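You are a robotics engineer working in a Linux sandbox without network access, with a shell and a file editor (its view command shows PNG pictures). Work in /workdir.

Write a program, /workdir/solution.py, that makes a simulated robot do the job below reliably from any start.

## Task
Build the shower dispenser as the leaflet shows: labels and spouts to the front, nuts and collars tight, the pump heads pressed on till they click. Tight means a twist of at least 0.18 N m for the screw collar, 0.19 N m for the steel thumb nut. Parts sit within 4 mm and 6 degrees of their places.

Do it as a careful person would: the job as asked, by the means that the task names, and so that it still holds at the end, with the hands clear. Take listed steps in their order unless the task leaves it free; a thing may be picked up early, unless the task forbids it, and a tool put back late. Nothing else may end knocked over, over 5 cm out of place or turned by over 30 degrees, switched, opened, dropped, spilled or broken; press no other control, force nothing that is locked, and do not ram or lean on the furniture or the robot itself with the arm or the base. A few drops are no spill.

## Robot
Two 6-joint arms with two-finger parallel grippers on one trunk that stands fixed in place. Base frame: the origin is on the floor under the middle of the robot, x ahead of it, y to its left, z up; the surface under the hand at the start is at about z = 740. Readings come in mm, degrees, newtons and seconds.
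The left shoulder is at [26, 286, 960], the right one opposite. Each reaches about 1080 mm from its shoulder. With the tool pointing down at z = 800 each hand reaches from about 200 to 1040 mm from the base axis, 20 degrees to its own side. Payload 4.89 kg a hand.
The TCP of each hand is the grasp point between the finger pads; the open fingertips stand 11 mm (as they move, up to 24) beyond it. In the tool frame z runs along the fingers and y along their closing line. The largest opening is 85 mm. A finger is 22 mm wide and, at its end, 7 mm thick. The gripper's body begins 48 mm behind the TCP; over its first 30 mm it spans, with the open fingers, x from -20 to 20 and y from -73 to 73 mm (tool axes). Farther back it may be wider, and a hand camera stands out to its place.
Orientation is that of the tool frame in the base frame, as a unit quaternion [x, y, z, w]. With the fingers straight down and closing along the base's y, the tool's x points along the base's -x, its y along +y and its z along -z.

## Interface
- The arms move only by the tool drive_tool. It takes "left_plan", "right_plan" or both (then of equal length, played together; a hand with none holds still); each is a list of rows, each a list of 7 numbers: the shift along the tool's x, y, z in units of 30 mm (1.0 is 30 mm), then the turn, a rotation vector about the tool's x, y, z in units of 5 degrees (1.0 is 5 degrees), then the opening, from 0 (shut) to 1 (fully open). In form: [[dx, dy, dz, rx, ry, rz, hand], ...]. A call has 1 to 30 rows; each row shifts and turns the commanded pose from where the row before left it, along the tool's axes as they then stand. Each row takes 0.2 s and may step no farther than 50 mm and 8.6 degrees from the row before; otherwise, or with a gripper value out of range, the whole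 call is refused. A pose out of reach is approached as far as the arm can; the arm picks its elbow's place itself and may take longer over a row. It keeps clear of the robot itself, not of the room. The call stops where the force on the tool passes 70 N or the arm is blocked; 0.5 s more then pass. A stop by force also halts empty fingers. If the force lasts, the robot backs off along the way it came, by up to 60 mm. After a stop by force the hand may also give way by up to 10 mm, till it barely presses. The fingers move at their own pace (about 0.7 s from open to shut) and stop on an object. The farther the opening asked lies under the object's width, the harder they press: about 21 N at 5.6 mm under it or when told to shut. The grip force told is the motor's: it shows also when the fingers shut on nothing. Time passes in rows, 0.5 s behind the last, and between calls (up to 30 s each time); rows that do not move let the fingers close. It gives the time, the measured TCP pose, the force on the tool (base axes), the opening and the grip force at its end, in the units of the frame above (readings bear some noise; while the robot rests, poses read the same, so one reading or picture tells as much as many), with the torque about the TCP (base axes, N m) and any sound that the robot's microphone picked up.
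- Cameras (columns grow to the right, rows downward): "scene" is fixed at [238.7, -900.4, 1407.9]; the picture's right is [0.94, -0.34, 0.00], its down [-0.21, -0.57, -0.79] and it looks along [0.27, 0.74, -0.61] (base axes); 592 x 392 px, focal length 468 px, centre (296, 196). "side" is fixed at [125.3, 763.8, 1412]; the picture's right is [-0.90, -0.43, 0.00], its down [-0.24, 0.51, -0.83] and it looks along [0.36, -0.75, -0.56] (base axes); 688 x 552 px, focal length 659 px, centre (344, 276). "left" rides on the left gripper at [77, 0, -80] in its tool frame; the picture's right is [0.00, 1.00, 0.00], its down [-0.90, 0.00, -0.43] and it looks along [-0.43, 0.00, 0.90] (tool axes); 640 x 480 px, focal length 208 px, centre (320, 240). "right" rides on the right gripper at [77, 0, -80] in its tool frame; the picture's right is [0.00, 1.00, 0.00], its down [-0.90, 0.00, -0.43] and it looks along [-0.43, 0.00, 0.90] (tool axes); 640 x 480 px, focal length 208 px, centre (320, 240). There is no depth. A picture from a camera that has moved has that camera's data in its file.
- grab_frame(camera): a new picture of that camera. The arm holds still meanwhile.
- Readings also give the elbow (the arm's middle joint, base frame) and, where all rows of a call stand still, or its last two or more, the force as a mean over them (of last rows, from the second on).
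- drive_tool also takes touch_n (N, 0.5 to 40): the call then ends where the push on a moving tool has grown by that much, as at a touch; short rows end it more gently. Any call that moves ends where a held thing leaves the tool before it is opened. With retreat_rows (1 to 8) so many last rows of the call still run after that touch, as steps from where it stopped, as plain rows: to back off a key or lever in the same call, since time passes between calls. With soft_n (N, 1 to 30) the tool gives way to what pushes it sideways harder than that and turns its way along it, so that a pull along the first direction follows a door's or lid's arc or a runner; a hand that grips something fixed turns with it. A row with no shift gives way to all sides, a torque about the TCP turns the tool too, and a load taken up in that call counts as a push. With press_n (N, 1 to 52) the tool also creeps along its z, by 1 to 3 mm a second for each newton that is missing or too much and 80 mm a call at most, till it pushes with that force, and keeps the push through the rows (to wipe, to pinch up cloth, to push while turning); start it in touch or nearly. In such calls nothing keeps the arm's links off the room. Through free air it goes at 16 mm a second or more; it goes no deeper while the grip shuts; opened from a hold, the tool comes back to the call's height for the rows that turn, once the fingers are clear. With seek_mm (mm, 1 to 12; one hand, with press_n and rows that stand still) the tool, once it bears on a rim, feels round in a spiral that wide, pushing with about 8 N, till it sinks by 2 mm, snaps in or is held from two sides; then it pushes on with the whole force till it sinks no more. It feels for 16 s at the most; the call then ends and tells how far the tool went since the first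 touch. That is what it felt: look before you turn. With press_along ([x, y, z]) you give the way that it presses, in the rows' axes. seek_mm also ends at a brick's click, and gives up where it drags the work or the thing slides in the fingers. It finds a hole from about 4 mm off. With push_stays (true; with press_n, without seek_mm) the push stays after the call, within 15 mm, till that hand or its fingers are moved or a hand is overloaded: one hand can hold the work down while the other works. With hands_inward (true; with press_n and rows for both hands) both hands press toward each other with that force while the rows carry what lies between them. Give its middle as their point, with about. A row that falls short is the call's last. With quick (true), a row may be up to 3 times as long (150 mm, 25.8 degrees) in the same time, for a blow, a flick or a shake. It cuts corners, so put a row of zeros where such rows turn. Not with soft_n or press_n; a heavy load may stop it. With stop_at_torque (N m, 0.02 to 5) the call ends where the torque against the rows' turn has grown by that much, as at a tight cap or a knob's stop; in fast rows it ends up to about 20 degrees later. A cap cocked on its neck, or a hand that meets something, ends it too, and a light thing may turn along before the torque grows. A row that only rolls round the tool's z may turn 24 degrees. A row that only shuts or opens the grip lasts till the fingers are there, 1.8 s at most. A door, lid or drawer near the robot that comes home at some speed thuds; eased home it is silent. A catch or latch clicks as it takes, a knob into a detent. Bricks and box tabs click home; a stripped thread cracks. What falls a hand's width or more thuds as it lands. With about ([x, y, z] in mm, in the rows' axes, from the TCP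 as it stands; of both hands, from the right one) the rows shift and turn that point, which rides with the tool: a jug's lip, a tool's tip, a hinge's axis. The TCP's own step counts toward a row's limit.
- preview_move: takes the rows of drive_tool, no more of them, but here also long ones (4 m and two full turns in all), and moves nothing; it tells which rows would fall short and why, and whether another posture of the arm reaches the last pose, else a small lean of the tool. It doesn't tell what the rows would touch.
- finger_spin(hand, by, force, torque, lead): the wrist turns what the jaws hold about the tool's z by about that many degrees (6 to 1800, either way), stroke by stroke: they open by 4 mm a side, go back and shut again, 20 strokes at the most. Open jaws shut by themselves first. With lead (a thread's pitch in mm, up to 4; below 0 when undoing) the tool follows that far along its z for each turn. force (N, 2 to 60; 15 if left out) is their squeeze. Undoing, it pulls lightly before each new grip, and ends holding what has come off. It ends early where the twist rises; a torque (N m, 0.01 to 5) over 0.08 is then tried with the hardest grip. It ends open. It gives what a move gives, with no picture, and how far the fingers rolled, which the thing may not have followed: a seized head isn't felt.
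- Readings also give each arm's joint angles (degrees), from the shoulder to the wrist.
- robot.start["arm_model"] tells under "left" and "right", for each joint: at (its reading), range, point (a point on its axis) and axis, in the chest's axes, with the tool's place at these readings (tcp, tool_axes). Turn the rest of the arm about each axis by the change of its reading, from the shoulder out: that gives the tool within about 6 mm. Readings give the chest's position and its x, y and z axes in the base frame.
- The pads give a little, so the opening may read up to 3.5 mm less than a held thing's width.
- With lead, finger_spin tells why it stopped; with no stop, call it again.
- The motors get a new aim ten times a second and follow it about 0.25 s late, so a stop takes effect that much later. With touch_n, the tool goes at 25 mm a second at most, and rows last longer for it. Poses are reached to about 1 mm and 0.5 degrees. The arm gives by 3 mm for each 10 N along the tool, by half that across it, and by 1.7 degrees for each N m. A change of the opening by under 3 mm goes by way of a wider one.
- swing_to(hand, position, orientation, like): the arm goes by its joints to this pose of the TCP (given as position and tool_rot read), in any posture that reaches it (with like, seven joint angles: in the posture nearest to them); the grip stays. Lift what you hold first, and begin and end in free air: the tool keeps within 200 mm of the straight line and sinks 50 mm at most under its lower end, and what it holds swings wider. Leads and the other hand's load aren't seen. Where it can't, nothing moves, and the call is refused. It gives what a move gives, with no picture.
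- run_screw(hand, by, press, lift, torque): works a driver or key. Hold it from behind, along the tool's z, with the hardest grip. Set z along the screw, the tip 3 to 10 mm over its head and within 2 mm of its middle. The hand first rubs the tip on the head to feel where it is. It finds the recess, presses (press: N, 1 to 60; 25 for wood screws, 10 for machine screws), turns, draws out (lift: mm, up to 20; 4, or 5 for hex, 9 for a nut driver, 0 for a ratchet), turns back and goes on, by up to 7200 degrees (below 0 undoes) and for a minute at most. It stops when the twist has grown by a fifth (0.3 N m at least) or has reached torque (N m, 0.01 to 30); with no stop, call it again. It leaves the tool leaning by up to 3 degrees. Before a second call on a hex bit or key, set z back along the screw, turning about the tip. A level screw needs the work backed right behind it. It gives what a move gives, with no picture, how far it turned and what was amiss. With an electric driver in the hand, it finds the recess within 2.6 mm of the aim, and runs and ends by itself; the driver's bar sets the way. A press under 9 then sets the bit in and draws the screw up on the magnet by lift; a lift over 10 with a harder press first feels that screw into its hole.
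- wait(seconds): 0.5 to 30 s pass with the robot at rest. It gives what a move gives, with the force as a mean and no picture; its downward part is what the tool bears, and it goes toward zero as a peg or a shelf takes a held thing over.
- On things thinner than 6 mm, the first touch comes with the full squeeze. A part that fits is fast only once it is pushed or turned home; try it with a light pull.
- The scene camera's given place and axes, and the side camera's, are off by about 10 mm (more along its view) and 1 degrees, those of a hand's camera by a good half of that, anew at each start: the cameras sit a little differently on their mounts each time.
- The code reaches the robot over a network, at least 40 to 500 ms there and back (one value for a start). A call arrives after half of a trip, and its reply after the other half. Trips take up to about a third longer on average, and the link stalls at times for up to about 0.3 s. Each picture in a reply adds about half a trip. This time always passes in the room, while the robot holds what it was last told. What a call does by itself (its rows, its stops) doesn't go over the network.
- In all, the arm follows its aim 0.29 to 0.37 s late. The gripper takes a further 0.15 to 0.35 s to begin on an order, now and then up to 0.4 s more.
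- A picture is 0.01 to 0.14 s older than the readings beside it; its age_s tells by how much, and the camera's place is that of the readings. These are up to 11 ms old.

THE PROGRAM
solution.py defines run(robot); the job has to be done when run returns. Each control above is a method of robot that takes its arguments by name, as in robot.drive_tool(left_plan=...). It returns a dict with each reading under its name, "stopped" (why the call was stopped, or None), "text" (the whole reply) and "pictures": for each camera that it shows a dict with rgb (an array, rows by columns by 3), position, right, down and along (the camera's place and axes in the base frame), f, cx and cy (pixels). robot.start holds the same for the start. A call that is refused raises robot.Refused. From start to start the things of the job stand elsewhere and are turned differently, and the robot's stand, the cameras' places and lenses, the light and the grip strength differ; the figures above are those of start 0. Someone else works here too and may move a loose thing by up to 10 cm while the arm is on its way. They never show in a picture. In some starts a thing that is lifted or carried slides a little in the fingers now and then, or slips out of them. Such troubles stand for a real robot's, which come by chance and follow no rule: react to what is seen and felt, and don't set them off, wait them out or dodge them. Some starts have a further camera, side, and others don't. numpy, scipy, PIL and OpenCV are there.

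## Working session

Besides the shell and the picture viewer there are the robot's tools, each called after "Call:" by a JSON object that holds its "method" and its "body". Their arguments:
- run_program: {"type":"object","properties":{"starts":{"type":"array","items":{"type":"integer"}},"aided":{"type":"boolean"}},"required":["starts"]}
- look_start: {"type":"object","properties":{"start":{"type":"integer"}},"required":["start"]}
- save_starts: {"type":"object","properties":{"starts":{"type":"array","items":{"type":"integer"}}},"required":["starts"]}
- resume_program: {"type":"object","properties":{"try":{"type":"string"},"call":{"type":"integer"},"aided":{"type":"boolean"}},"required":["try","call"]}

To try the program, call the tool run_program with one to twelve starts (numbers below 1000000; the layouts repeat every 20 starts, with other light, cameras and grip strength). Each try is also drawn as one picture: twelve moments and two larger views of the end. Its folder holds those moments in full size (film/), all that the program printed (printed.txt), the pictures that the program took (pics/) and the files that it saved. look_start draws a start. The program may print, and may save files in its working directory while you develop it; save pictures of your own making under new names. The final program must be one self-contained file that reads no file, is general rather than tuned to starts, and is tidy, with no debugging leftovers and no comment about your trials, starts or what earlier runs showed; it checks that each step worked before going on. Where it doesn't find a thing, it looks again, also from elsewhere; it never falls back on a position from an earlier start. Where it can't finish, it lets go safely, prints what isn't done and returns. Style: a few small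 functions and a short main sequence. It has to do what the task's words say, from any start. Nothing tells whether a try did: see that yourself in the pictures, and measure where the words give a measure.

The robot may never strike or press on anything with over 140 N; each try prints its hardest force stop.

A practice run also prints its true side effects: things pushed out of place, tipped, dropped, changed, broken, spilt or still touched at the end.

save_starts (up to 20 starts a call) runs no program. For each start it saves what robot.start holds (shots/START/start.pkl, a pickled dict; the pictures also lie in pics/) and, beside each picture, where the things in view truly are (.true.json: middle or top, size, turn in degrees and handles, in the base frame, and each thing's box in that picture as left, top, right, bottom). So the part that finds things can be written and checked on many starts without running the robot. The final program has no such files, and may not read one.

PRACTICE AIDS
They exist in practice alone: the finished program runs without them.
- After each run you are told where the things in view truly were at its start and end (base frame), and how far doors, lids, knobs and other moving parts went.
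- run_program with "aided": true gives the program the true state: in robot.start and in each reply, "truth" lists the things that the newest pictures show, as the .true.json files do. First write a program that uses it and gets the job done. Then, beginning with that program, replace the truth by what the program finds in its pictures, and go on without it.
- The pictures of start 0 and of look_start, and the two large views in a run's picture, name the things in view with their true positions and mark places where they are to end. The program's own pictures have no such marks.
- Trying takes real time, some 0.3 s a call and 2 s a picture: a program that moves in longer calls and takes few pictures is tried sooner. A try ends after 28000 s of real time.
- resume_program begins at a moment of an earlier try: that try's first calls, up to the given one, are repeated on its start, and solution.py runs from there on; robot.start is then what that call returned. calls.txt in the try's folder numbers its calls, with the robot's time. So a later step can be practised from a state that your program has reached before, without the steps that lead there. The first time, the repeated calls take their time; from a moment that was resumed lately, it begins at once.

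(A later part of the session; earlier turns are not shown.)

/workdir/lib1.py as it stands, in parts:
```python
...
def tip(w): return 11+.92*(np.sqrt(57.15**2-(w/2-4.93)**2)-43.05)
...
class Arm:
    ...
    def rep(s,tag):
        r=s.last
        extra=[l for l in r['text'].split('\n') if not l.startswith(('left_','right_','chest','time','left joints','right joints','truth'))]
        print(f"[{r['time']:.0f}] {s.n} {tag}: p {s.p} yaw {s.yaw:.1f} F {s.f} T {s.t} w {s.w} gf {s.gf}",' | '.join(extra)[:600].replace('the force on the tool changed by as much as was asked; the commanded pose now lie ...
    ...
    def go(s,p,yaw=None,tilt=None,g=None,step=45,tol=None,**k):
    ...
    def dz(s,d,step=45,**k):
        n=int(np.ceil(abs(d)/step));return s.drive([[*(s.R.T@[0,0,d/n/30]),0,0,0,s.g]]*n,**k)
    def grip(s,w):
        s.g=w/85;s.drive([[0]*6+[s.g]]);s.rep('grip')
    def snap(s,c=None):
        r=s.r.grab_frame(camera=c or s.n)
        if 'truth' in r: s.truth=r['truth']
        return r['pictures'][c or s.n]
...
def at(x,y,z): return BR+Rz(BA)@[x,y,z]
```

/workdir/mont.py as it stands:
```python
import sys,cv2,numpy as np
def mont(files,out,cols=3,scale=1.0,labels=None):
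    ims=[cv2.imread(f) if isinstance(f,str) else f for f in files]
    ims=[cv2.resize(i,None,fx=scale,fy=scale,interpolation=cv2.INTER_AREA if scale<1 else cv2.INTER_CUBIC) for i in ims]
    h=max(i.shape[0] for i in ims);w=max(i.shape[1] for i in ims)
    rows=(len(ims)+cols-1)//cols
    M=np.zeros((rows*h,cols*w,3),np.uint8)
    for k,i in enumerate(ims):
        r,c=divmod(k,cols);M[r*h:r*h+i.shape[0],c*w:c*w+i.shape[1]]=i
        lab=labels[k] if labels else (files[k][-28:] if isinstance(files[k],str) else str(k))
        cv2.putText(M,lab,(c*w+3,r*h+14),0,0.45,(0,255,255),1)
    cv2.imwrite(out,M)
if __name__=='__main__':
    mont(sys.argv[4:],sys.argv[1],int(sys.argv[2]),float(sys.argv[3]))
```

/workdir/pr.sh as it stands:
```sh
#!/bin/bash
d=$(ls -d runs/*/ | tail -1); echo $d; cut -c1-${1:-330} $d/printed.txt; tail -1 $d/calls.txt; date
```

```bash
cd /workdir; cut -c1-260 runs/012_start0/printed.txt | tail -70
```

```text
[747] right spin: p [584.5   1.  878.4] yaw -59.2 F [-0.3 -0.7 -0.3] T [0.02 0.02 0.01] w 50.5 gf 0.0 fingers rolled: 240.0 | strokes: 3
    truth orange shampoo bottle [585.0, 2.0, 804.0] -102.0 0 [748.0, 861.0]
    truth pump [585.0, 2.0, 830.0] -80.0 0 [769.0, 891.0]
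    truth screw collar [585.0, 2.0, 861.0] 58.0 0 [852.0, 870.0]
[766] right spin: p [584.5   1.7 877.2] yaw -119.4 F [-0.6  0.2  0.1] T [-0.01 -0.01 -0.01] w 50.5 gf 0.1 fingers rolled: 240.0 | strokes: 2
    truth orange shampoo bottle [585.0, 2.0, 804.0] -102.0 0 [748.0, 861.0]
    truth pump [585.0, 3.0, 830.0] -80.0 0 [769.0, 891.0]
    truth screw collar [585.0, 2.0, 859.0] 178.0 0 [850.0, 868.0]
[794] right spin: p [5.847e+02 5.000e-01 8.760e+02] yaw 0.8 F [0.1 0.1 0.4] T [-0.01 -0.03  0.  ] w 50.5 gf 0.0 fingers rolled: 240.0 | strokes: 3
    truth orange shampoo bottle [585.0, 2.0, 804.0] -102.0 0 [748.0, 861.0]
    truth pump [585.0, 3.0, 830.0] -80.0 0 [769.0, 891.0]
    truth screw collar [585.0, 2.0, 857.0] -61.0 0 [848.0, 866.0]
[809] right spin: p [584.3   0.9 876.4] yaw 28.4 F [ 0.1 -0.4  0.4] T [0.03 0.   0.01] w 50.1 gf 0.0 fingers rolled: 26.0 | strokes: 2 | stopped: the twist at the wrist rose to the torque asked for
    truth orange shampoo bottle [585.0, 2.0, 804.0] -99.0 0 [748.0, 861.0]
    truth pump [585.0, 2.0, 830.0] -78.0 0 [769.0, 891.0]
    truth screw collar [585.0, 2.0, 857.0] -71.0 0 [848.0, 866.0]
[811] right grip: p [584.3   1.  876.4] yaw 28.4 F [-0.2  0.  -0.3] T [ 0.03 -0.02  0.05] w 45.1 gf 0.1 
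[823] right dn: p [ 454.3 -499.9  764.4] yaw -0.1 F [ 0.6  0.3 -0.7] T [ 0.02 -0.03  0.01] w 55.1 gf 0.2 
[825] right grip: p [ 454.3 -499.8  764.5] yaw -0.1 F [-0.3 -0.4  0.2] T [-0.02  0.01 -0.02] w 32.8 gf 20.5 
    truth screw collar [454.0, -503.0, 949.0] -122.0 0 [940.0, 958.0]
[834] right over: p [571.7 -75.5 919.2] yaw -0.1 F [-0.6 -0.5 -0.6] T [-0.02 -0.01  0.01] w 32.8 gf 20.9 
    truth cream conditioner bottle [572.0, -74.0, 804.0] -100.0 0 [748.0, 861.0]
    truth pump [573.0, -75.0, 830.0] -101.0 0 [769.0, 891.0]
    truth screw collar [574.0, -75.0, 904.0] -122.0 0 [895.0, 913.0]
[836] right dn: p [571.7 -74.  901.3] yaw -0.1 F [ 0.2 -0.2 -0.2] T [ 0.02 -0.01  0.01] w 32.8 gf 20.9 
[856] right seek: p [575.3 -75.9 890. ] yaw -0.8 F [-0.2  1.6  5.1] T [0.02 0.03 0.01] w 32.8 gf 21.0 the right tool went since the first touch: [2.6, -1.1, -0.2]
    truth cream conditioner bottle [573.0, -75.0, 805.0] -101.0 1 [748.0, 862.0]
    truth pump [574.0, -75.0, 830.0] -95.0 1 [769.0, 891.0]
    truth screw collar [578.0, -76.0, 875.0] -123.0 2 [865.0, 885.0]
[922] right spin: p [573.6 -74.8 887.5] yaw -129.7 F [-0.4 -0.4 -0.3] T [ 0.04  0.01 -0.01] w 49.7 gf 0.0 fingers rolled: 1030.0 | strokes: 7
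    truth cream conditioner bottle [572.0, -74.0, 804.0] -101.0 0 [748.0, 861.0]
    truth pump [573.0, -74.0, 830.0] -147.0 0 [769.0, 891.0]
    truth screw collar [572.0, -74.0, 857.0] -77.0 0 [848.0, 866.0]
[958] right spin: p [574.4 -74.5 890.6] yaw -4.8 F [-0.6 -0.2 -0.6] T [ 0.04  0.01 -0.02] w 18.7 gf 0.1 fingers rolled: 214.0 | strokes: 4 | stopped: it turns too hard, or the strokes slip, at about 0.16 N m
    truth cream conditioner bottle [572.0, -75.0, 804.0] -98.0 0 [748.0, 861.0]
    truth pump [572.0, -75.0, 830.0] -148.0 0 [769.0, 891.0]
    truth screw collar [572.0, -75.0, 857.0] -77.0 0 [848.0, 866.0]
[976] right spin: p [573.2 -73.4 890.6] yaw -44.7 F [-1.  -0.7  0. ] T [ 0.02 -0.01 -0.02] w 18.7 gf 0.0 fingers rolled: 160.0 | strokes: 3
    truth cream conditioner bottle [572.0, -75.0, 804.0] -102.0 0 [748.0, 861.0]
    truth pump [572.0, -75.0, 830.0] -152.0 0 [769.0, 891.0]
    truth screw collar [572.0, -75.0, 857.0] -80.0 0 [848.0, 866.0]
[994] right spin: p [572.4 -73.6 890.2] yaw -84.6 F [ 0.  -0.2  0.8] T [ 0.03  0.   -0.02] w 18.7 gf 0.2 fingers rolled: 160.0 | strokes: 2
    truth cream conditioner bottle [572.0, -75.0, 804.0] -102.0 0 [748.0, 861.0]
    truth pump [572.0, -75.0, 830.0] -153.0 0 [769.0, 891.0]
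    truth screw collar [572.0, -75.0, 857.0] -80.0 0 [848.0, 866.0]
[996] right grip: p [572.4 -73.6 890.3] yaw -84.6 F [ 0.3 -0.4  0. ] T [0.   0.01 0.  ] w 44.7 gf 0.0 
[1012] right dn: p [ 541.9 -434.9  766.1] yaw 0.1 F [-0.5 -0.1  0.1] T [-0.03  0.   -0.02] w 54.8 gf 0.0 
[1015] right grip: p [ 542.9 -435.1  766.1] yaw 0.1 F [ 0.  -0.3  0.7] T [0.02 0.03 0.01] w 32.7 gf 20.6 
    truth screw collar [548.0, -434.0, 948.0] -84.0 0 [939.0, 957.0]
[1027] right over: p [ 559.4 -152.9  918.9] yaw 0.1 F [ 0.6 -0.3  0.5] T [ 0.02 -0.01  0.02] w 32.7 gf 21.0 
    truth green body wash bottle [558.0, -152.0, 804.0] -100.0 0 [748.0, 861.0]
    truth pump [559.0, -150.0, 830.0] -90.0 0 [769.0, 891.0]
    truth screw collar [561.0, -153.0, 902.0] -84.0 1 [892.0, 911.0]
[1029] right dn: p [ 557.6 -153.1  901.8] yaw 0.1 F [ 0.4 -0.2  0.2] T [0.   0.   0.03] w 32.7 gf 20.2 
[1054] right seek: p [ 557.3 -153.8  886.6] yaw -1.0 F [ 0.1 -0.6  0.8] T [ 0.01 -0.01  0.  ] w 32.7 gf 21.0 the right tool went since the first touch: [-1.0, -1.8, -5.4] | stopped in row 3 (right hand): it sank and bears again, or is held from two sides; the 
    truth green body wash bottle [559.0, -152.0, 804.0] -101.0 0 [748.0, 861.0]
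    truth pump [559.0, -153.0, 830.0] -88.0 0 [769.0, 891.0]
    truth screw collar [559.0, -154.0, 870.0] -84.0 1 [861.0, 879.0]
[1129] right spin: p [ 558.1 -151.8  882.1] yaw -10.4 F [-0.1 -0.4 -0.2] T [0.   0.01 0.03] w 50.0 gf 0.0 fingers rolled: 888.0 | strokes: 8 | stopped: the twist at the wrist rose to the torque asked for
    truth green body wash bottle [558.0, -152.0, 804.0] -99.0 0 [748.0, 861.0]
    truth pump [558.0, -151.0, 830.0] -157.0 0 [769.0, 891.0]
    truth screw collar [558.0, -152.0, 857.0] 130.0 0 [848.0, 866.0]
[1131] right grip: p [ 558.1 -151.8  882.1] yaw -10.4 F [ 0.2 -0.3 -0.5] T [0.   0.   0.02] w 44.7 gf 0.1 
[1147] left dn: p [437.6 134.1 768.4] yaw 0.9 F [-0.8 -0.5 -0.2] T [-0.05  0.02  0.02] w 45.8 gf 0.1 
[1149] left grip: p [437.6 134.1 768.4] yaw 0.9 F [-0.4 -0.4  0.8] T [ 0.03  0.   -0.01] w 24.7 gf 21.2 
    truth pump head [427.0, 136.0, 951.0] -89.0 0 [941.0, 961.0]
[1155] left over: p [585.4   1.4 920.4] yaw -9.9 F [-0.9 -0.4 -0.2] T [-0.02  0.02  0.01] w 24.7 gf 20.4 
    truth orange shampoo bottle [585.0, 2.0, 804.0] -99.0 0 [748.0, 861.0]
    truth pump [585.0, 2.0, 830.0] -77.0 0 [769.0, 891.0]
    truth pump head [575.0, 4.0, 902.0] -100.0 1 [892.0, 912.0]
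```

```bash
cd /workdir; cat lib1.py > solution.py; cat >> solution.py <<'EOF'
def run(robot):
    robot.start=robot.wait(seconds=.5)
    L=Arm(robot,'left');A=Arm(robot,'right')
    def tell(a,n):
        for t in a.truth:
            if (n in t['name']+'$' or 'bottle' in t['name'] or t['name']=='pump') and np.linalg.norm(np.array(t['centre'][:2])-a.p[:2])<25: print('    truth',*[v for k,v in t.items() if k not in('box','size')])
    x,y,a=438.9,134.4,-89.1;k=-1
    L.go([x,y,950],a+90,g=45/85);L.snap();L.go([x,y,810],a+90,tol=.5);L.snap()
    L.go([x,y,743+tip(24)],step=10,touch_n=8);L.rep('dn');L.grip(0);L.snap();L.dz(200);L.snap();tell(L,'head')
    L.go(at(78*k,0,220),BA+90);L.snap();L.go(at(78*k,0,150.5+3+tip(24)+3),BA+90,tol=.4);L.rep('over');L.snap();tell(L,'head')
    for i in range(16):
        L.go([*at(78*k,0,0)[:2],918-2*i],BA+90);L.rep('dn');L.snap();tell(L,'head')
        if L.f[2]>45: break
    L.grip(40);L.snap();tell(L,'head');L.dz(60);L.snap();tell(L,'head')
EOF
```

```text
(no output)
```

Call:
{"method": "resume_program", "body": {"try": "012_start0", "call": 450, "aided": true}}

```text
start 0: the program ran to its end; ended at 1164 s after 67 calls; force stops 0; side effects: none; picture: runs/014_start0/film.png
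truly, at the start (base frame, mm): dispenser bracket middle [574.0, -76.0, 799.0], turned -100.0 degrees; orange shampoo bottle middle [487.0, 412.0, 796.0], turned -27.0 degrees; pump middle [599.0, -340.0, 809.0], turned -90.0 degrees; cream conditioner bottle middle [715.0, 253.0, 796.0], turned 126.0 degrees; pump middle [599.0, -400.0, 809.0], turned -90.0 degrees; green body wash bottle middle [837.0, 77.0, 796.0], turned 8.0 degrees; pump middle [599.0, -460.0, 809.0], turned -90.0 degrees; lock bar middle [464.0, -100.0, 756.0], turned -90.0 degrees; screw collar middle [422.0, -319.0, 749.0], turned -62.0 degrees; pump head middle [427.0, 134.0, 750.0], turned -89.0 degrees; screw collar middle [544.0, -436.0, 749.0], turned -85.0 degrees; pump head middle [476.0, 184.0, 750.0], turned -110.0 degrees; screw collar middle [456.0, -501.0, 749.0], turned -122.0 degrees; pump head middle [497.0, 254.0, 750.0], turned -75.0 degrees; steel thumb nut middle [524.0, 130.0, 747.0], turned -73.0 degrees; steel thumb nut middle [557.0, 234.0, 747.0], turned 7.0 degrees
truly, at the end (base frame, mm): dispenser bracket middle [574.0, -75.0, 799.0], turned -100.0 degrees; orange shampoo bottle middle [585.0, 2.0, 804.0], turned -98.0 degrees; pump middle [586.0, 2.0, 830.0], turned -75.0 degrees; cream conditioner bottle middle [572.0, -75.0, 804.0], turned -102.0 degrees; pump middle [572.0, -75.0, 830.0], turned -101.0 degrees; green body wash bottle middle [558.0, -151.0, 804.0], turned -101.0 degrees; pump middle [558.0, -150.0, 830.0], turned -7.0 degrees; lock bar middle [572.0, -76.0, 837.0], turned -100.0 degrees; screw collar middle [585.0, 2.0, 857.0], turned -69.0 degrees; pump head middle [427.0, 134.0, 750.0], turned -89.0 degrees; screw collar middle [556.0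, -155.0, 881.0], turned -38.0 degrees; pump head middle [476.0, 184.0, 750.0], turned -110.0 degrees; screw collar middle [572.0, -75.0, 857.0], turned -138.0 degrees; pump head middle [497.0, 254.0, 750.0], turned -75.0 degrees; steel thumb nut middle [595.0, 60.0, 848.0], turned -95.0 degrees; steel thumb nut middle [548.0, -210.0, 848.0], turned -20.0 degrees
 reach, approached as far as the arm can: row 1 (row 1: the arm would meet the other arm; short by 21.0 mm and 0.0 degrees)
    truth orange shampoo bottle [585.0, 2.0, 804.0] -98.0 0 [748.0, 861.0]
    truth pump [586.0, 2.0, 830.0] -75.0 0 [769.0, 891.0]
[1157] left dn: p [585.    1.7 917.8] yaw -10.0 F [-0.4  0.2  0.2] T [-0.02  0.02  0.01] w 0.2 gf 17.0 left hand out of reach, approached as far as the arm can: row 1 (row 1: the arm would meet the other arm; short by 20.0 mm and 0.0 degrees)
    truth orange shampoo bottle [585.0, 2.0, 804.0] -98.0 0 [748.0, 861.0]
    truth pump [586.0, 2.0, 830.0] -75.0 0 [769.0, 891.0]
[1158] left dn: p [585.    1.8 917.8] yaw -10.0 F [0.  0.  0.4] T [-0.01  0.    0.  ] w 0.2 gf 16.7 left hand out of reach, approached as far as the arm can: row 1 (row 1: the arm would meet the other arm; short by 23.0 mm and 0.0 degrees)
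    truth orange shampoo bottle [585.0, 2.0, 804.0] -98.0 0 [748.0, 861.0]
    truth pump [586.0, 2.0, 830.0] -75.0 0 [769.0, 891.0]
[1159] left dn: p [585.    1.8 917.8] yaw -10.0 F [-0.8  0.3  1. ] T [-0.01  0.01  0.  ] w 0.2 gf 17.3 left hand out of reach, approached as far as the arm can: row 1 (row 1: the arm would meet the other arm; short by 27.0 mm and 0.0 degrees)
    truth orange shampoo bottle [585.0, 2.0, 804.0] -98.0 0 [748.0, 861.0]
    truth pump [586.0, 2.0, 830.0] -75.0 0 [769.0, 891.0]
[1160] left dn: p [585.    1.8 917.8] yaw -10.0 F [-0.4  0.5 -0.3] T [-0.01  0.01  0.01] w 0.2 gf 17.1 left hand out of reach, approached as far as the arm can: row 1 (row 1: the arm would meet the other arm; short by 29.0 mm and 0.0 degrees)
    truth orange shampoo bottle [585.0, 2.0, 804.0] -98.0 0 [748.0, 861.0]
    truth pump [586.0, 2.0, 830.0] -75.0 0 [769.0, 891.0]
[1161] left dn: p [585.    1.8 917.8] yaw -10.0 F [0.4 0.  0.5] T [0.01 0.01 0.  ] w 0.2 gf 16.9 left hand out of reach, approached as far as the arm can: row 1 (row 1: the arm would meet the other arm; short by 31.0 mm and 0.0 degrees)
    truth orange shampoo bottle [585.0, 2.0, 804.0] -98.0 0 [748.0, 861.0]
    truth pump [586.0, 2.0, 830.0] -75.0 0 [769.0, 891.0]
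[1163] left grip: p [585.    1.8 917.8] yaw -10.0 F [-0.4  0.4 -0.1] T [ 0.    0.03 -0.01] w 40.1 gf 0.1 
    truth orange shampoo bottle [585.0, 2.0, 804.0] -98.0 0 [748.0, 861.0]
    truth pump [586.0, 2.0, 830.0] -75.0 0 [769.0, 891.0]
    truth orange shampoo bottle [585.0, 2.0, 804.0] -98.0 0 [748.0, 861.0]
    truth pump [586.0, 2.0, 830.0] -75.0 0 [769.0, 891.0]
```

```bash
cd /workdir; sed -i 's/^    x,y,a=438.9,134.4,-89.1;k=-1/    A.rep("right");A.go([A.p[0],A.p[1],1080]);A.go([450,-480,1080],0);L.take(robot.wait(seconds=.5))\n    x,y,a=438.9,134.4,-89.1;k=-1/' solution.py; tail -12 solution.py
```

```text
    def tell(a,n):
        for t in a.truth:
            if (n in t['name']+'$' or 'bottle' in t['name'] or t['name']=='pump') and np.linalg.norm(np.array(t['centre'][:2])-a.p[:2])<25: print('    truth',*[v for k,v in t.items() if k not in('box','size')])
    A.rep("right");A.go([A.p[0],A.p[1],1080]);A.go([450,-480,1080],0);L.take(robot.wait(seconds=.5))
    x,y,a=438.9,134.4,-89.1;k=-1
    L.go([x,y,950],a+90,g=45/85);L.snap();L.go([x,y,810],a+90,tol=.5);L.snap()
    L.go([x,y,743+tip(24)],step=10,touch_n=8);L.rep('dn');L.grip(0);L.snap();L.dz(200);L.snap();tell(L,'head')
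    L.go(at(78*k,0,220),BA+90);L.snap();L.go(at(78*k,0,150.5+3+tip(24)+3),BA+90,tol=.4);L.rep('over');L.snap();tell(L,'head')
    for i in range(16):
        L.go([*at(78*k,0,0)[:2],918-2*i],BA+90);L.rep('dn');L.snap();tell(L,'head')
        if L.f[2]>45: break
    L.grip(40);L.snap();tell(L,'head');L.dz(60);L.snap();tell(L,'head')
```

Call:
{"method": "resume_program", "body": {"try": "012_start0", "call": 450, "aided": true}}

```text
start 0: the program ran to its end; ended at 1171 s after 69 calls; force stops 0; side effects: none; picture: runs/015_start0/film.png
truly, at the start (base frame, mm): dispenser bracket middle [574.0, -76.0, 799.0], turned -100.0 degrees; orange shampoo bottle middle [487.0, 412.0, 796.0], turned -27.0 degrees; pump middle [599.0, -340.0, 809.0], turned -90.0 degrees; cream conditioner bottle middle [715.0, 253.0, 796.0], turned 126.0 degrees; pump middle [599.0, -400.0, 809.0], turned -90.0 degrees; green body wash bottle middle [837.0, 77.0, 796.0], turned 8.0 degrees; pump middle [599.0, -460.0, 809.0], turned -90.0 degrees; lock bar middle [464.0, -100.0, 756.0], turned -90.0 degrees; screw collar middle [422.0, -319.0, 749.0], turned -62.0 degrees; pump head middle [427.0, 134.0, 750.0], turned -89.0 degrees; screw collar middle [544.0, -436.0, 749.0], turned -85.0 degrees; pump head middle [476.0, 184.0, 750.0], turned -110.0 degrees; screw collar middle [456.0, -501.0, 749.0], turned -122.0 degrees; pump head middle [497.0, 254.0, 750.0], turned -75.0 degrees; steel thumb nut middle [524.0, 130.0, 747.0], turned -73.0 degrees; steel thumb nut middle [557.0, 234.0, 747.0], turned 7.0 degrees
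truly, at the end (base frame, mm): dispenser bracket middle [574.0, -75.0, 799.0], turned -100.0 degrees; orange shampoo bottle middle [586.0, 1.0, 804.0], turned -100.0 degrees; pump middle [586.0, 2.0, 830.0], turned -77.0 degrees; cream conditioner bottle middle [572.0, -75.0, 804.0], turned -102.0 degrees; pump middle [572.0, -75.0, 830.0], turned -101.0 degrees; green body wash bottle middle [558.0, -151.0, 804.0], turned -101.0 degrees; pump middle [558.0, -150.0, 830.0], turned -7.0 degrees; lock bar middle [572.0, -76.0, 837.0], turned -100.0 degrees; screw collar middle [586.0, 1.0, 857.0], turned -72.0 degrees; pump head middle [576.0, 6.0, 891.0], turned -113.0 degrees; screw collar middle [556.0, -155.0, 881.0], turned -37.0 degrees; pump head middle [476.0, 184.0, 750.0], turned -110.0 degrees; screw collar middle [572.0, -75.0, 857.0], turned -137.0 degrees; pump head middle [497.0, 254.0, 750.0], turned -75.0 degrees; steel thumb nut middle [595.0, 60.0, 848.0], turned -95.0 degrees; steel thumb nut middle [548.0, -210.0, 848.0], turned -20.0 degrees
 orange shampoo bottle [586.0, 1.0, 804.0] -100.0 0 [748.0, 861.0]
    truth pump [586.0, 1.0, 830.0] -77.0 0 [769.0, 891.0]
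    truth pump head [576.0, 6.0, 891.0] -113.0 0 [881.0, 901.0]
[1163] left dn: p [585.5   1.8 898.9] yaw -9.9 F [ 0.5 -0.9 19.3] T [-0.03 -0.03  0.06] w 24.7 gf 20.9 
    truth orange shampoo bottle [586.0, 1.0, 804.0] -100.0 0 [748.0, 861.0]
    truth pump [586.0, 1.0, 830.0] -77.0 0 [769.0, 891.0]
    truth pump head [576.0, 6.0, 891.0] -113.0 0 [881.0, 901.0]
[1164] left dn: p [585.1   1.7 897.8] yaw -9.9 F [ 2.2 -1.7 20.7] T [-0.07 -0.06  0.01] w 24.7 gf 20.5 
    truth orange shampoo bottle [586.0, 1.0, 804.0] -100.0 0 [748.0, 861.0]
    truth pump [586.0, 1.0, 830.0] -77.0 0 [769.0, 891.0]
    truth pump head [575.0, 6.0, 891.0] -113.0 0 [881.0, 901.0]
[1165] left dn: p [584.5   1.6 892.3] yaw -10.0 F [ 1.4  0.5 20.2] T [ 0.01 -0.04  0.01] w 23.8 gf 20.8 
    truth orange shampoo bottle [586.0, 1.0, 804.0] -100.0 0 [748.0, 861.0]
    truth pump [586.0, 1.0, 830.0] -77.0 0 [769.0, 891.0]
    truth pump head [575.0, 6.0, 891.0] -113.0 1 [880.0, 901.0]
[1166] left dn: p [585.    1.7 891.6] yaw -9.5 F [-2.1 -0.5 21.8] T [-0.01 -0.02  0.05] w 23.8 gf 21.0 
    truth orange shampoo bottle [586.0, 1.0, 804.0] -100.0 0 [748.0, 861.0]
    truth pump [586.0, 1.0, 830.0] -77.0 0 [769.0, 891.0]
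    truth pump head [576.0, 6.0, 891.0] -113.0 0 [881.0, 901.0]
[1167] left dn: p [584.8   1.9 890.1] yaw -9.9 F [ 0.5  0.  20.8] T [-0.02 -0.03  0.04] w 23.8 gf 20.1 
    truth orange shampoo bottle [586.0, 1.0, 804.0] -100.0 0 [748.0, 861.0]
    truth pump [586.0, 1.0, 830.0] -77.0 0 [769.0, 891.0]
    truth pump head [576.0, 6.0, 891.0] -113.0 0 [881.0, 901.0]
[1168] left dn: p [584.9   1.9 889.7] yaw -9.9 F [-1.2 -0.9 23.4] T [-0.05 -0.05  0.02] w 23.8 gf 20.6 
    truth orange shampoo bottle [586.0, 1.0, 804.0] -100.0 0 [748.0, 861.0]
    truth pump [586.0, 1.0, 830.0] -78.0 0 [769.0, 891.0]
    truth pump head [576.0, 6.0, 891.0] -113.0 0 [881.0, 901.0]
[1170] left grip: p [584.7   1.5 888.8] yaw -9.9 F [0.3 0.7 0. ] T [-0.03 -0.02 -0.03] w 39.9 gf 0.0 
    truth orange shampoo bottle [586.0, 1.0, 804.0] -100.0 0 [748.0, 861.0]
    truth pump [586.0, 2.0, 830.0] -77.0 0 [769.0, 891.0]
    truth pump head [576.0, 6.0, 891.0] -113.0 0 [881.0, 901.0]
    truth orange shampoo bottle [586.0, 1.0, 804.0] -100.0 0 [748.0, 861.0]
    truth pump [586.0, 2.0, 830.0] -77.0 0 [769.0, 891.0]
    truth pump head [576.0, 6.0, 891.0] -113.0 0 [881.0, 901.0]
```

```bash
cd /workdir; ./pr.sh 260 | grep -v 'bottle'
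```

```text
runs/015_start0/
[1118] right right: p [ 382.5  117.5 1059.8] yaw -128.7 F [0.  0.1 0.4] T [-0.01  0.01  0.01] w 45.3 gf 0.1 
[1138] left dn: p [437.6 134.5 767.9] yaw 1.0 F [-0.5  0.9  0.5] T [ 0.01 -0.02  0.01] w 44.5 gf 0.1 
[1139] left grip: p [437.5 134.5 767.9] yaw 1.0 F [ 0.6 -0.1  0.7] T [-0.02 -0.01 -0.01] w 24.9 gf 21.2 
    truth pump head [426.0, 135.0, 948.0] -89.0 0 [938.0, 958.0]
[1151] left over: p [585.4   1.8 921. ] yaw -9.6 F [ 0.4 -0.4 -0.2] T [ 0.05  0.03 -0.02] w 24.7 gf 21.1 
    truth pump [586.0, 2.0, 830.0] -75.0 0 [769.0, 891.0]
    truth pump head [576.0, 6.0, 903.0] -111.0 2 [893.0, 914.0]
[1152] left dn: p [5.853e+02 7.000e-01 9.183e+02] yaw -10.1 F [-0.3  0.7  1.7] T [ 0.03 -0.05 -0.01] w 24.7 gf 20.3 
    truth pump [586.0, 2.0, 830.0] -75.0 0 [769.0, 891.0]
    truth pump head [576.0, 5.0, 901.0] -111.0 2 [890.0, 911.0]
[1153] left dn: p [584.6   2.7 915.6] yaw -9.6 F [ 0.2 -0.4  0.5] T [-0.03  0.03  0.01] w 24.7 gf 20.5 
    truth pump [586.0, 2.0, 830.0] -76.0 0 [769.0, 891.0]
    truth pump head [575.0, 6.0, 898.0] -111.0 1 [887.0, 908.0]
[1154] left dn: p [5.848e+02 9.000e-01 9.148e+02] yaw -9.6 F [-1.9  2.2  2.6] T [ 0.05  0.06 -0.01] w 24.7 gf 21.0 
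    truth pump [586.0, 1.0, 830.0] -76.0 1 [769.0, 891.0]
    truth pump head [575.0, 5.0, 897.0] -111.0 2 [886.0, 908.0]
[1155] left dn: p [585.4   1.  913.9] yaw -9.6 F [-3.1  2.7  6.5] T [0.07 0.09 0.  ] w 24.7 gf 21.1 
    truth pump [587.0, 1.0, 830.0] -76.0 1 [769.0, 891.0]
    truth pump head [576.0, 5.0, 896.0] -111.0 2 [885.0, 907.0]
[1156] left dn: p [585.9   1.8 912.3] yaw -10.1 F [-3.8  2.3 11.5] T [0.05 0.16 0.01] w 24.7 gf 20.8 
    truth pump [587.0, 2.0, 830.0] -76.0 1 [769.0, 891.0]
    truth pump head [577.0, 6.0, 894.0] -111.0 2 [884.0, 905.0]
[1157] left dn: p [585.9   1.4 908.3] yaw -9.6 F [-2.3  0.2 10. ] T [ 0.05  0.07 -0.02] w 24.7 gf 20.7 heard: snap
    truth pump [587.0, 1.0, 830.0] -76.0 1 [769.0, 891.0]
    truth pump head [577.0, 5.0, 891.0] -111.0 1 [880.0, 902.0]
[1158] left dn: p [586.    1.5 907.9] yaw -9.6 F [-2.9  2.3 15.3] T [0.06 0.03 0.  ] w 24.7 gf 20.7 
    truth pump [587.0, 1.0, 830.0] -77.0 1 [769.0, 891.0]
    truth pump head [577.0, 5.0, 891.0] -111.0 0 [881.0, 901.0]
[1160] left dn: p [585.6   1.  905.1] yaw -10.0 F [-1.9  2.8 17.6] T [0.05 0.02 0.04] w 24.7 gf 20.7 
    truth pump [587.0, 1.0, 830.0] -77.0 0 [769.0, 891.0]
    truth pump head [576.0, 5.0, 891.0] -112.0 0 [881.0, 901.0]
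[1160] left dn: p [585.7   1.  904.2] yaw -10.0 F [-2.1  3.2 20.9] T [0.05 0.01 0.07] w 24.7 gf 20.5 
    truth pump [587.0, 1.0, 830.0] -77.0 0 [769.0, 891.0]
    truth pump head [576.0, 5.0, 891.0] -112.0 0 [881.0, 901.0]
[1162] left dn: p [585.4   1.6 898.9] yaw -9.5 F [ 0.2 -0.4 20.2] T [-0.01  0.    0.  ] w 24.7 gf 20.5 
    truth pump [586.0, 1.0, 830.0] -77.0 0 [769.0, 891.0]
    truth pump head [576.0, 6.0, 891.0] -113.0 0 [881.0, 901.0]
[1163] left dn: p [585.5   1.8 898.9] yaw -9.9 F [ 0.5 -0.9 19.3] T [-0.03 -0.03  0.06] w 24.7 gf 20.9 
    truth pump [586.0, 1.0, 830.0] -77.0 0 [769.0, 891.0]
    truth pump head [576.0, 6.0, 891.0] -113.0 0 [881.0, 901.0]
[1164] left dn: p [585.1   1.7 897.8] yaw -9.9 F [ 2.2 -1.7 20.7] T [-0.07 -0.06  0.01] w 24.7 gf 20.5 
    truth pump [586.0, 1.0, 830.0] -77.0 0 [769.0, 891.0]
    truth pump head [575.0, 6.0, 891.0] -113.0 0 [881.0, 901.0]
[1165] left dn: p [584.5   1.6 892.3] yaw -10.0 F [ 1.4  0.5 20.2] T [ 0.01 -0.04  0.01] w 23.8 gf 20.8 
    truth pump [586.0, 1.0, 830.0] -77.0 0 [769.0, 891.0]
    truth pump head [575.0, 6.0, 891.0] -113.0 1 [880.0, 901.0]
[1166] left dn: p [585.    1.7 891.6] yaw -9.5 F [-2.1 -0.5 21.8] T [-0.01 -0.02  0.05] w 23.8 gf 21.0 
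    truth pump [586.0, 1.0, 830.0] -77.0 0 [769.0, 891.0]
    truth pump head [576.0, 6.0, 891.0] -113.0 0 [881.0, 901.0]
[1167] left dn: p [584.8   1.9 890.1] yaw -9.9 F [ 0.5  0.  20.8] T [-0.02 -0.03  0.04] w 23.8 gf 20.1 
    truth pump [586.0, 1.0, 830.0] -77.0 0 [769.0, 891.0]
    truth pump head [576.0, 6.0, 891.0] -113.0 0 [881.0, 901.0]
[1168] left dn: p [584.9   1.9 889.7] yaw -9.9 F [-1.2 -0.9 23.4] T [-0.05 -0.05  0.02] w 23.8 gf 20.6 
    truth pump [586.0, 1.0, 830.0] -78.0 0 [769.0, 891.0]
    truth pump head [576.0, 6.0, 891.0] -113.0 0 [881.0, 901.0]
[1170] left grip: p [584.7   1.5 888.8] yaw -9.9 F [0.3 0.7 0. ] T [-0.03 -0.02 -0.03] w 39.9 gf 0.0 
    truth pump [586.0, 2.0, 830.0] -77.0 0 [769.0, 891.0]
    truth pump head [576.0, 6.0, 891.0] -113.0 0 [881.0, 901.0]
    truth pump [586.0, 2.0, 830.0] -77.0 0 [769.0, 891.0]
    truth pump head [576.0, 6.0, 891.0] -113.0 0 [881.0, 901.0]
519 1171.2 s grab_frame
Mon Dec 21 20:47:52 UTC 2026
```

```bash
cd /workdir; ls runs/015_start0/pics | tr '\n' ' ' | cut -c1-900; echo; f=($(ls runs/015_start0/pics/*left.png)); python3 mont.py v/a.png 3 0.9 ${f[0]} ${f[1]} ${f[2]} ${f[3]} ${f[4]} ${f[5]}
```

```text
504_left.json 504_left.png 510_left.json 510_left.png 520_left.json 520_left.png 523_left.json 523_left.png 525_left.json 525_left.png 527_left.json 527_left.png 537_left.json 537_left.png 539_left.json 539_left.png 541_left.json 541_left.png 543_left.json 543_left.png 545_left.json 545_left.png 547_left.json 547_left.png 549_left.json 549_left.png 551_left.json 551_left.png 553_left.json 553_left.png 555_left.json 555_left.png 557_left.json 557_left.png 559_left.json 559_left.png 561_left.json 561_left.png 563_left.json 563_left.png 565_left.json 565_left.png 567_left.json 567_left.png 569_left.json 569_left.png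 571_left.json 571_left.png 573_left.json 573_left.png 
```

View /workdir/v/a.png

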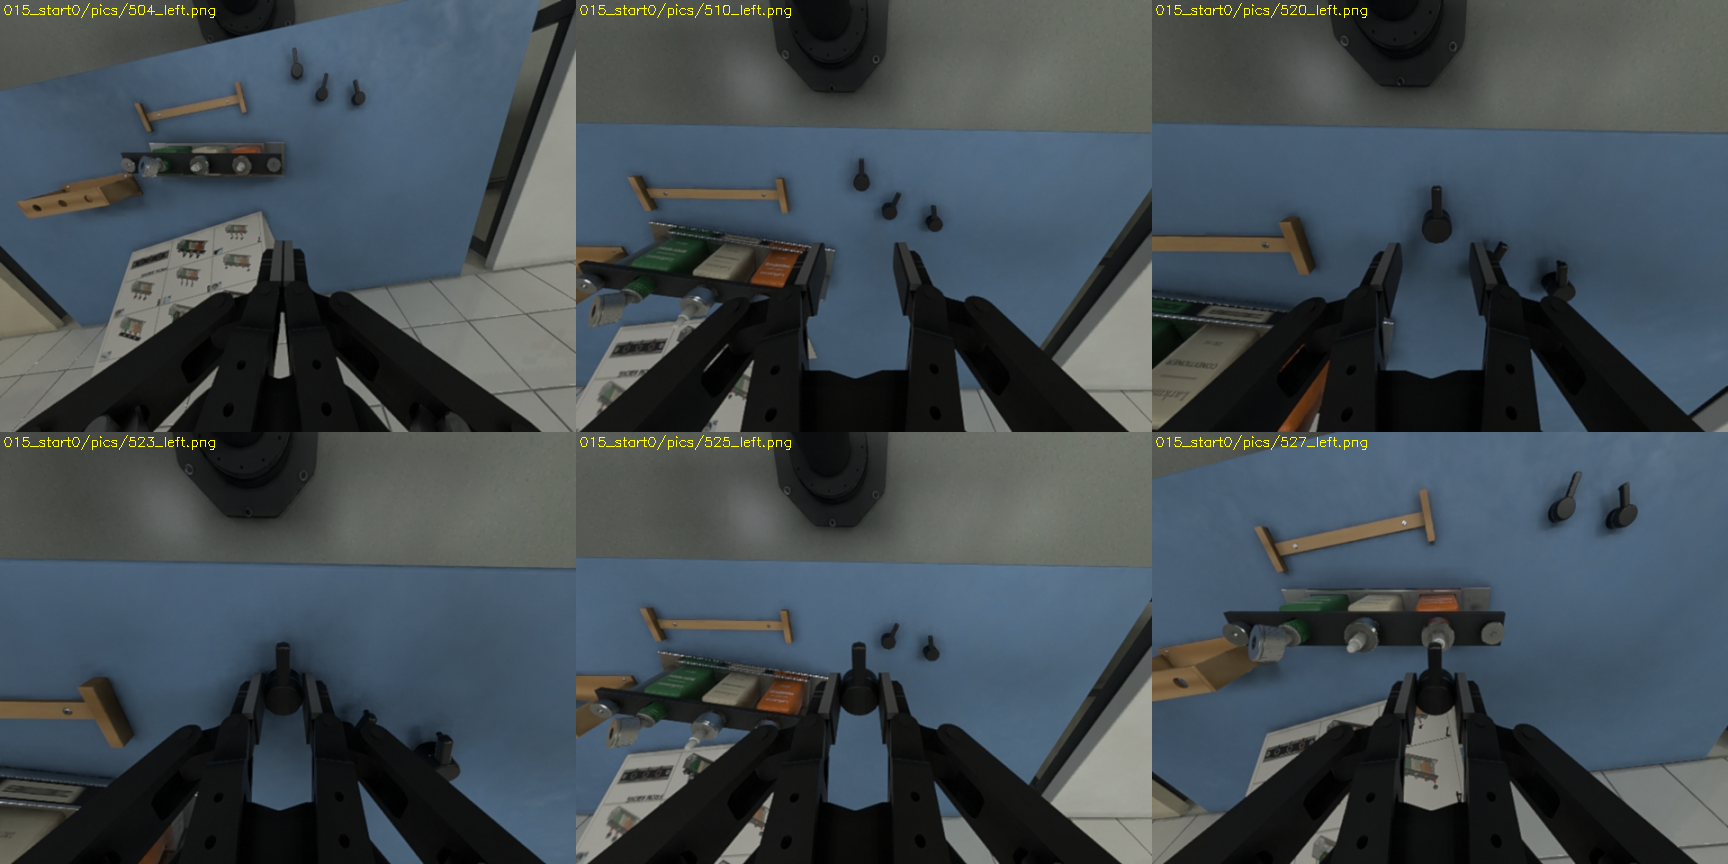

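```bash
cd /workdir; for r in 007 008 010 012; do echo $r; ls runs/${r}_start0/pics/*.png | xargs -n1 basename | tr '\n' ' '; echo; done; cut -c1-120 runs/010_start0/printed.txt | grep -v truth | head -40
```

```text
007
000_left.png 000_right.png 000_scene.png 000_side.png 003_left.png 009_left.png 012_left.png 014_left.png 018_left.png 021_left.png 025_left.png 029_left.png 032_left.png 036_left.png 039_left.png 042_left.png 044_left.png 048_left.png 052_left.png 063_left.png 067_left.png 070_left.png 074_left.png 080_left.png 083_left.png 085_left.png 089_left.png 092_left.png 096_left.png 100_left.png 103_left.png 107_left.png 117_left.png 121_left.png 124_left.png 130_left.png 
008
131_left.png 148_left.png 151_left.png 158_left.png 161_left.png 164_left.png 168_left.png 170_left.png 
010
188_left.png 202_left.png 206_left.png 217_left.png 220_left.png 222_left.png 228_left.png 230_left.png 233_left.png 236_left.png 239_left.png 249_left.png 252_left.png 266_right.png 269_right.png 271_right.png 275_right.png 279_right.png 281_right.png 284_right.png 297_right.png 300_right.png 302_right.png 313_right.png 320_right.png 322_right.png 325_right.png 334_right.png 337_right.png 339_right.png 346_right.png 352_right.png 354_right.png 357_right.png 
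012
365_right.png 368_right.png 370_right.png 372_right.png 376_right.png 379_right.png 382_right.png 384_right.png 386_right.png 389_right.png 391_right.png 394_right.png 400_right.png 403_right.png 405_right.png 407_right.png 411_right.png 415_right.png 417_right.png 420_right.png 422_right.png 425_right.png 427_right.png 430_right.png 442_right.png 445_right.png 447_right.png 449_right.png 459_right.png 471_right.png 473_right.png 476_right.png 479_right.png 483_left.png 491_left.png 494_left.png 496_left.png 498_left.png 501_left.png 
[343] left start: p [595.9  59.9 866. ] yaw -27.2 F [ 0.1 -0.2 -0.1] T [-0.01 -0.01  0.  ] w 35.1 gf 0.0 
[345] left grip: p [595.8  59.9 866. ] yaw -27.1 F [ 0.3 -0.1 -0.2] T [-0.05  0.08  0.04] w 23.3 gf 21.0 
[346] left twist: p [595.9  59.8 866. ] yaw -28.2 F [-0.2 -1.6  0.3] T [ 0.07 -0.07  0.13] w 23.3 gf 20.7 
[348] left twist: p [595.7  60.  866. ] yaw -30.1 F [ 3.  -1.3  0.6] T [ 0.07 -0.05  0.21] w 23.4 gf 21.0 
[350] left twist: p [595.4  60.1 866. ] yaw -31.3 F [ 1.5 -2.3  0.4] T [ 0.04 -0.13  0.18] w 23.4 gf 21.1 
[352] left twist: p [595.5  60.1 865.9] yaw -33.2 F [-0.8 -0.1 -0.6] T [ 0.   -0.03  0.17] w 24.1 gf 20.4 
[353] left twist: p [595.5  60.  865.9] yaw -34.6 F [ 0.2 -1.1 -0.5] T [ 0.04 -0.04  0.17] w 24.1 gf 20.5 
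[355] left twist: p [595.6  60.  865.9] yaw -35.9 F [0.1 0.1 0.6] T [0.06 0.03 0.2 ] w 24.1 gf 20.9 
[357] left twist: p [595.5  59.9 865.8] yaw -37.6 F [ 1.9  2.6 -0.5] T [0.09 0.   0.22] w 24.3 gf 20.8 
[358] left twist: p [595.4  60.1 865.6] yaw -39.0 F [2.2 3.  0.1] T [0.03 0.04 0.18] w 24.3 gf 20.6 
[360] left twist: p [595.3  60.1 865.6] yaw -40.8 F [5.1 2.4 0.7] T [-0.01 -0.05  0.02] w 24.3 gf 20.9 
[362] left twist: p [595.3  60.  865.6] yaw -41.9 F [ 1.3  2.2 -0.3] T [0.05 0.   0.12] w 24.3 gf 20.3 
[364] left grip: p [595.3  60.  865.6] yaw -41.9 F [-0.2  0.3 -0.2] T [-0.01 -0.01  0.01] w 40.7 gf 0.0 
[378] left dn: p [557.2 233.9 766.7] yaw 0.1 F [-0.4  0.   0.7] T [ 0.   -0.04  0.01] w 45.4 gf 0.0 
[379] left grip: p [557.1 233.8 766.7] yaw 0.1 F [ 0.  -0.4 -0.2] T [ 0.05  0.03 -0.02] w 24.9 gf 20.5 
[387] left over: p [ 548.4 -210.2  885.1] yaw 0.1 F [ 0.  -0.1 -0.3] T [-0.01 -0.04  0.03] w 24.9 gf 21.3 
[393] left seek: p [ 548.8 -210.4  873.6] yaw -1.4 F [-3.3  2.6  0.8] T [-0.03  0.02 -0.09] w 24.1 gf 21.0 the left tool
[458] left spin: p [ 549.4 -210.6  871.9] yaw -191.3 F [-0.1  1.  -0.1] T [-0.02 -0.01 -0.01] w 37.5 gf 0.0 fingers roll
[520] left spin: p [ 548.5 -210.4  869.4] yaw -191.4 F [ 0.  -0.5  0.4] T [ 0.   -0.03 -0.02] w 35.5 gf 0.0 fingers roll
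[554] left spin: p [ 548.6 -210.1  868.3] yaw -41.8 F [ 0.2 -0.2  0. ] T [ 0.01 -0.02  0.03] w 35.5 gf 0.0 fingers rolle
{'stopped': 'the twist at the wrist rose to the torque asked for', 'time': 553.9, 'chest position': [-0.0, 0.1, 960.0], 
[556] left grip: p [ 548.6 -210.1  868.3] yaw -41.7 F [ 0.6 -0.5  0.3] T [-0.01  0.13  0.05] w 23.3 gf 20.8 
[558] left twist: p [ 548.7 -210.2  868.3] yaw -42.9 F [ 1.9 -0.2 -0.1] T [0.02 0.03 0.25] w 23.3 gf 20.8 
[559] left twist: p [ 548.7 -210.2  868.3] yaw -44.5 F [-0.3 -0.9 -0.7] T [ 0.04 -0.14  0.18] w 23.5 gf 20.7 
[561] left twist: p [ 548.8 -210.4  868.3] yaw -45.6 F [-2.2  3.6  2.8] T [0.09 0.02 0.13] w 23.5 gf 21.1 
[563] left twist: p [ 549.  -210.6  868.2] yaw -47.4 F [-0.2  2.   1.8] T [0.08 0.01 0.16] w 23.9 gf 21.3 
[564] left twist: p [ 549.1 -210.9  868.1] yaw -48.7 F [-0.5 -0.3 -0.1] T [ 0.04 -0.09  0.14] w 23.9 gf 20.2 
[566] left twist: p [ 549.1 -210.9  868.1] yaw -50.6 F [-0.3  0.9 -0.4] T [-0.09  0.11  0.13] w 23.9 gf 20.8 
[568] left twist: p [ 549.2 -211.1  868.1] yaw -52.0 F [2.3 2.2 0. ] T [ 0.08 -0.12  0.12] w 24.5 gf 21.2 
[570] left twist: p [ 549.2 -211.3  868.1] yaw -53.1 F [1.8 2.2 0. ] T [ 0.09 -0.07  0.12] w 24.5 gf 20.7 
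[571] left grip: p [ 547.7 -211.6  868.3] yaw -53.7 F [0.6 0.7 0. ] T [-0.03 -0.02  0.  ] w 40.3 gf 0.1 
[591] right dn: p [ 600.6 -341.6  868.5] yaw -0.1 F [ 0.4 -0.7  0.6] T [-0.01 -0.01 -0.01] w 34.9 gf 0.1 
[592] right grip: p [ 600.6 -341.4  868.7] yaw -0.1 F [-0.1  1.2  1.2] T [0.04 0.01 0.03] w 12.1 gf 20.8 
[595] right up: p [ 599.4 -339.7  999.5] yaw -0.1 F [-0.3 -0.6 -1.2] T [0.01 0.   0.03] w 12.1 gf 21.2 
[604] right tube: p [585.8   2.3 921.2] yaw -0.1 F [ 0.9  0.6 -0.3] T [0.01 0.   0.03] w 12.1 gf 20.7 
[609] right in: p [585.    1.2 889.7] yaw -0.1 F [0.5 0.6 0.5] T [0.03 0.02 0.02] w 12.1 gf 20.7 stopped in row 13 (righ
[611] right grip: p [585.    1.1 889.8] yaw -0.1 F [ 0.4  0.1 -0.1] T [-0.02 -0.01  0.01] w 34.6 gf 0.0 
[627] right dn: p [ 598.  -399.7  868.5] yaw -0.1 F [ 0.   0.4 -0.4] T [-0.02  0.   -0.02] w 34.6 gf 0.1 
[628] right grip: p [ 598.  -399.7  868.5] yaw -0.1 F [-0.2 -0.6 -0.1] T [ 0.02  0.02 -0.01] w 11.7 gf 20.5 
[631] right up: p [ 599.3 -401.3  998.2] yaw -0.1 F [-0.6 -0.5  0. ] T [ 0.01  0.02 -0.01] w 11.7 gf 20.4 
```

```bash
cd /workdir; python3 - <<'EOF'
import cv2
from mont import mont
fs=['007_start0/pics/014_left','007_start0/pics/107_left','010_start0/pics/222_left','010_start0/pics/228_left','010_start0/pics/269_right','010_start0/pics/271_right','010_start0/pics/275_right','010_start0/pics/279_right','012_start0/pics/368_right','012_start0/pics/372_right','012_start0/pics/379_right','012_start0/pics/394_right']
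ims=[cv2.resize(cv2.imread('runs/'+f+'.png')[130:400,160:480],None,fx=1.5,fy=1.5,interpolation=cv2.INTER_CUBIC) for f in fs]
mont(ims,'v/a.png',4)
EOF
```

```text
(no output)
```

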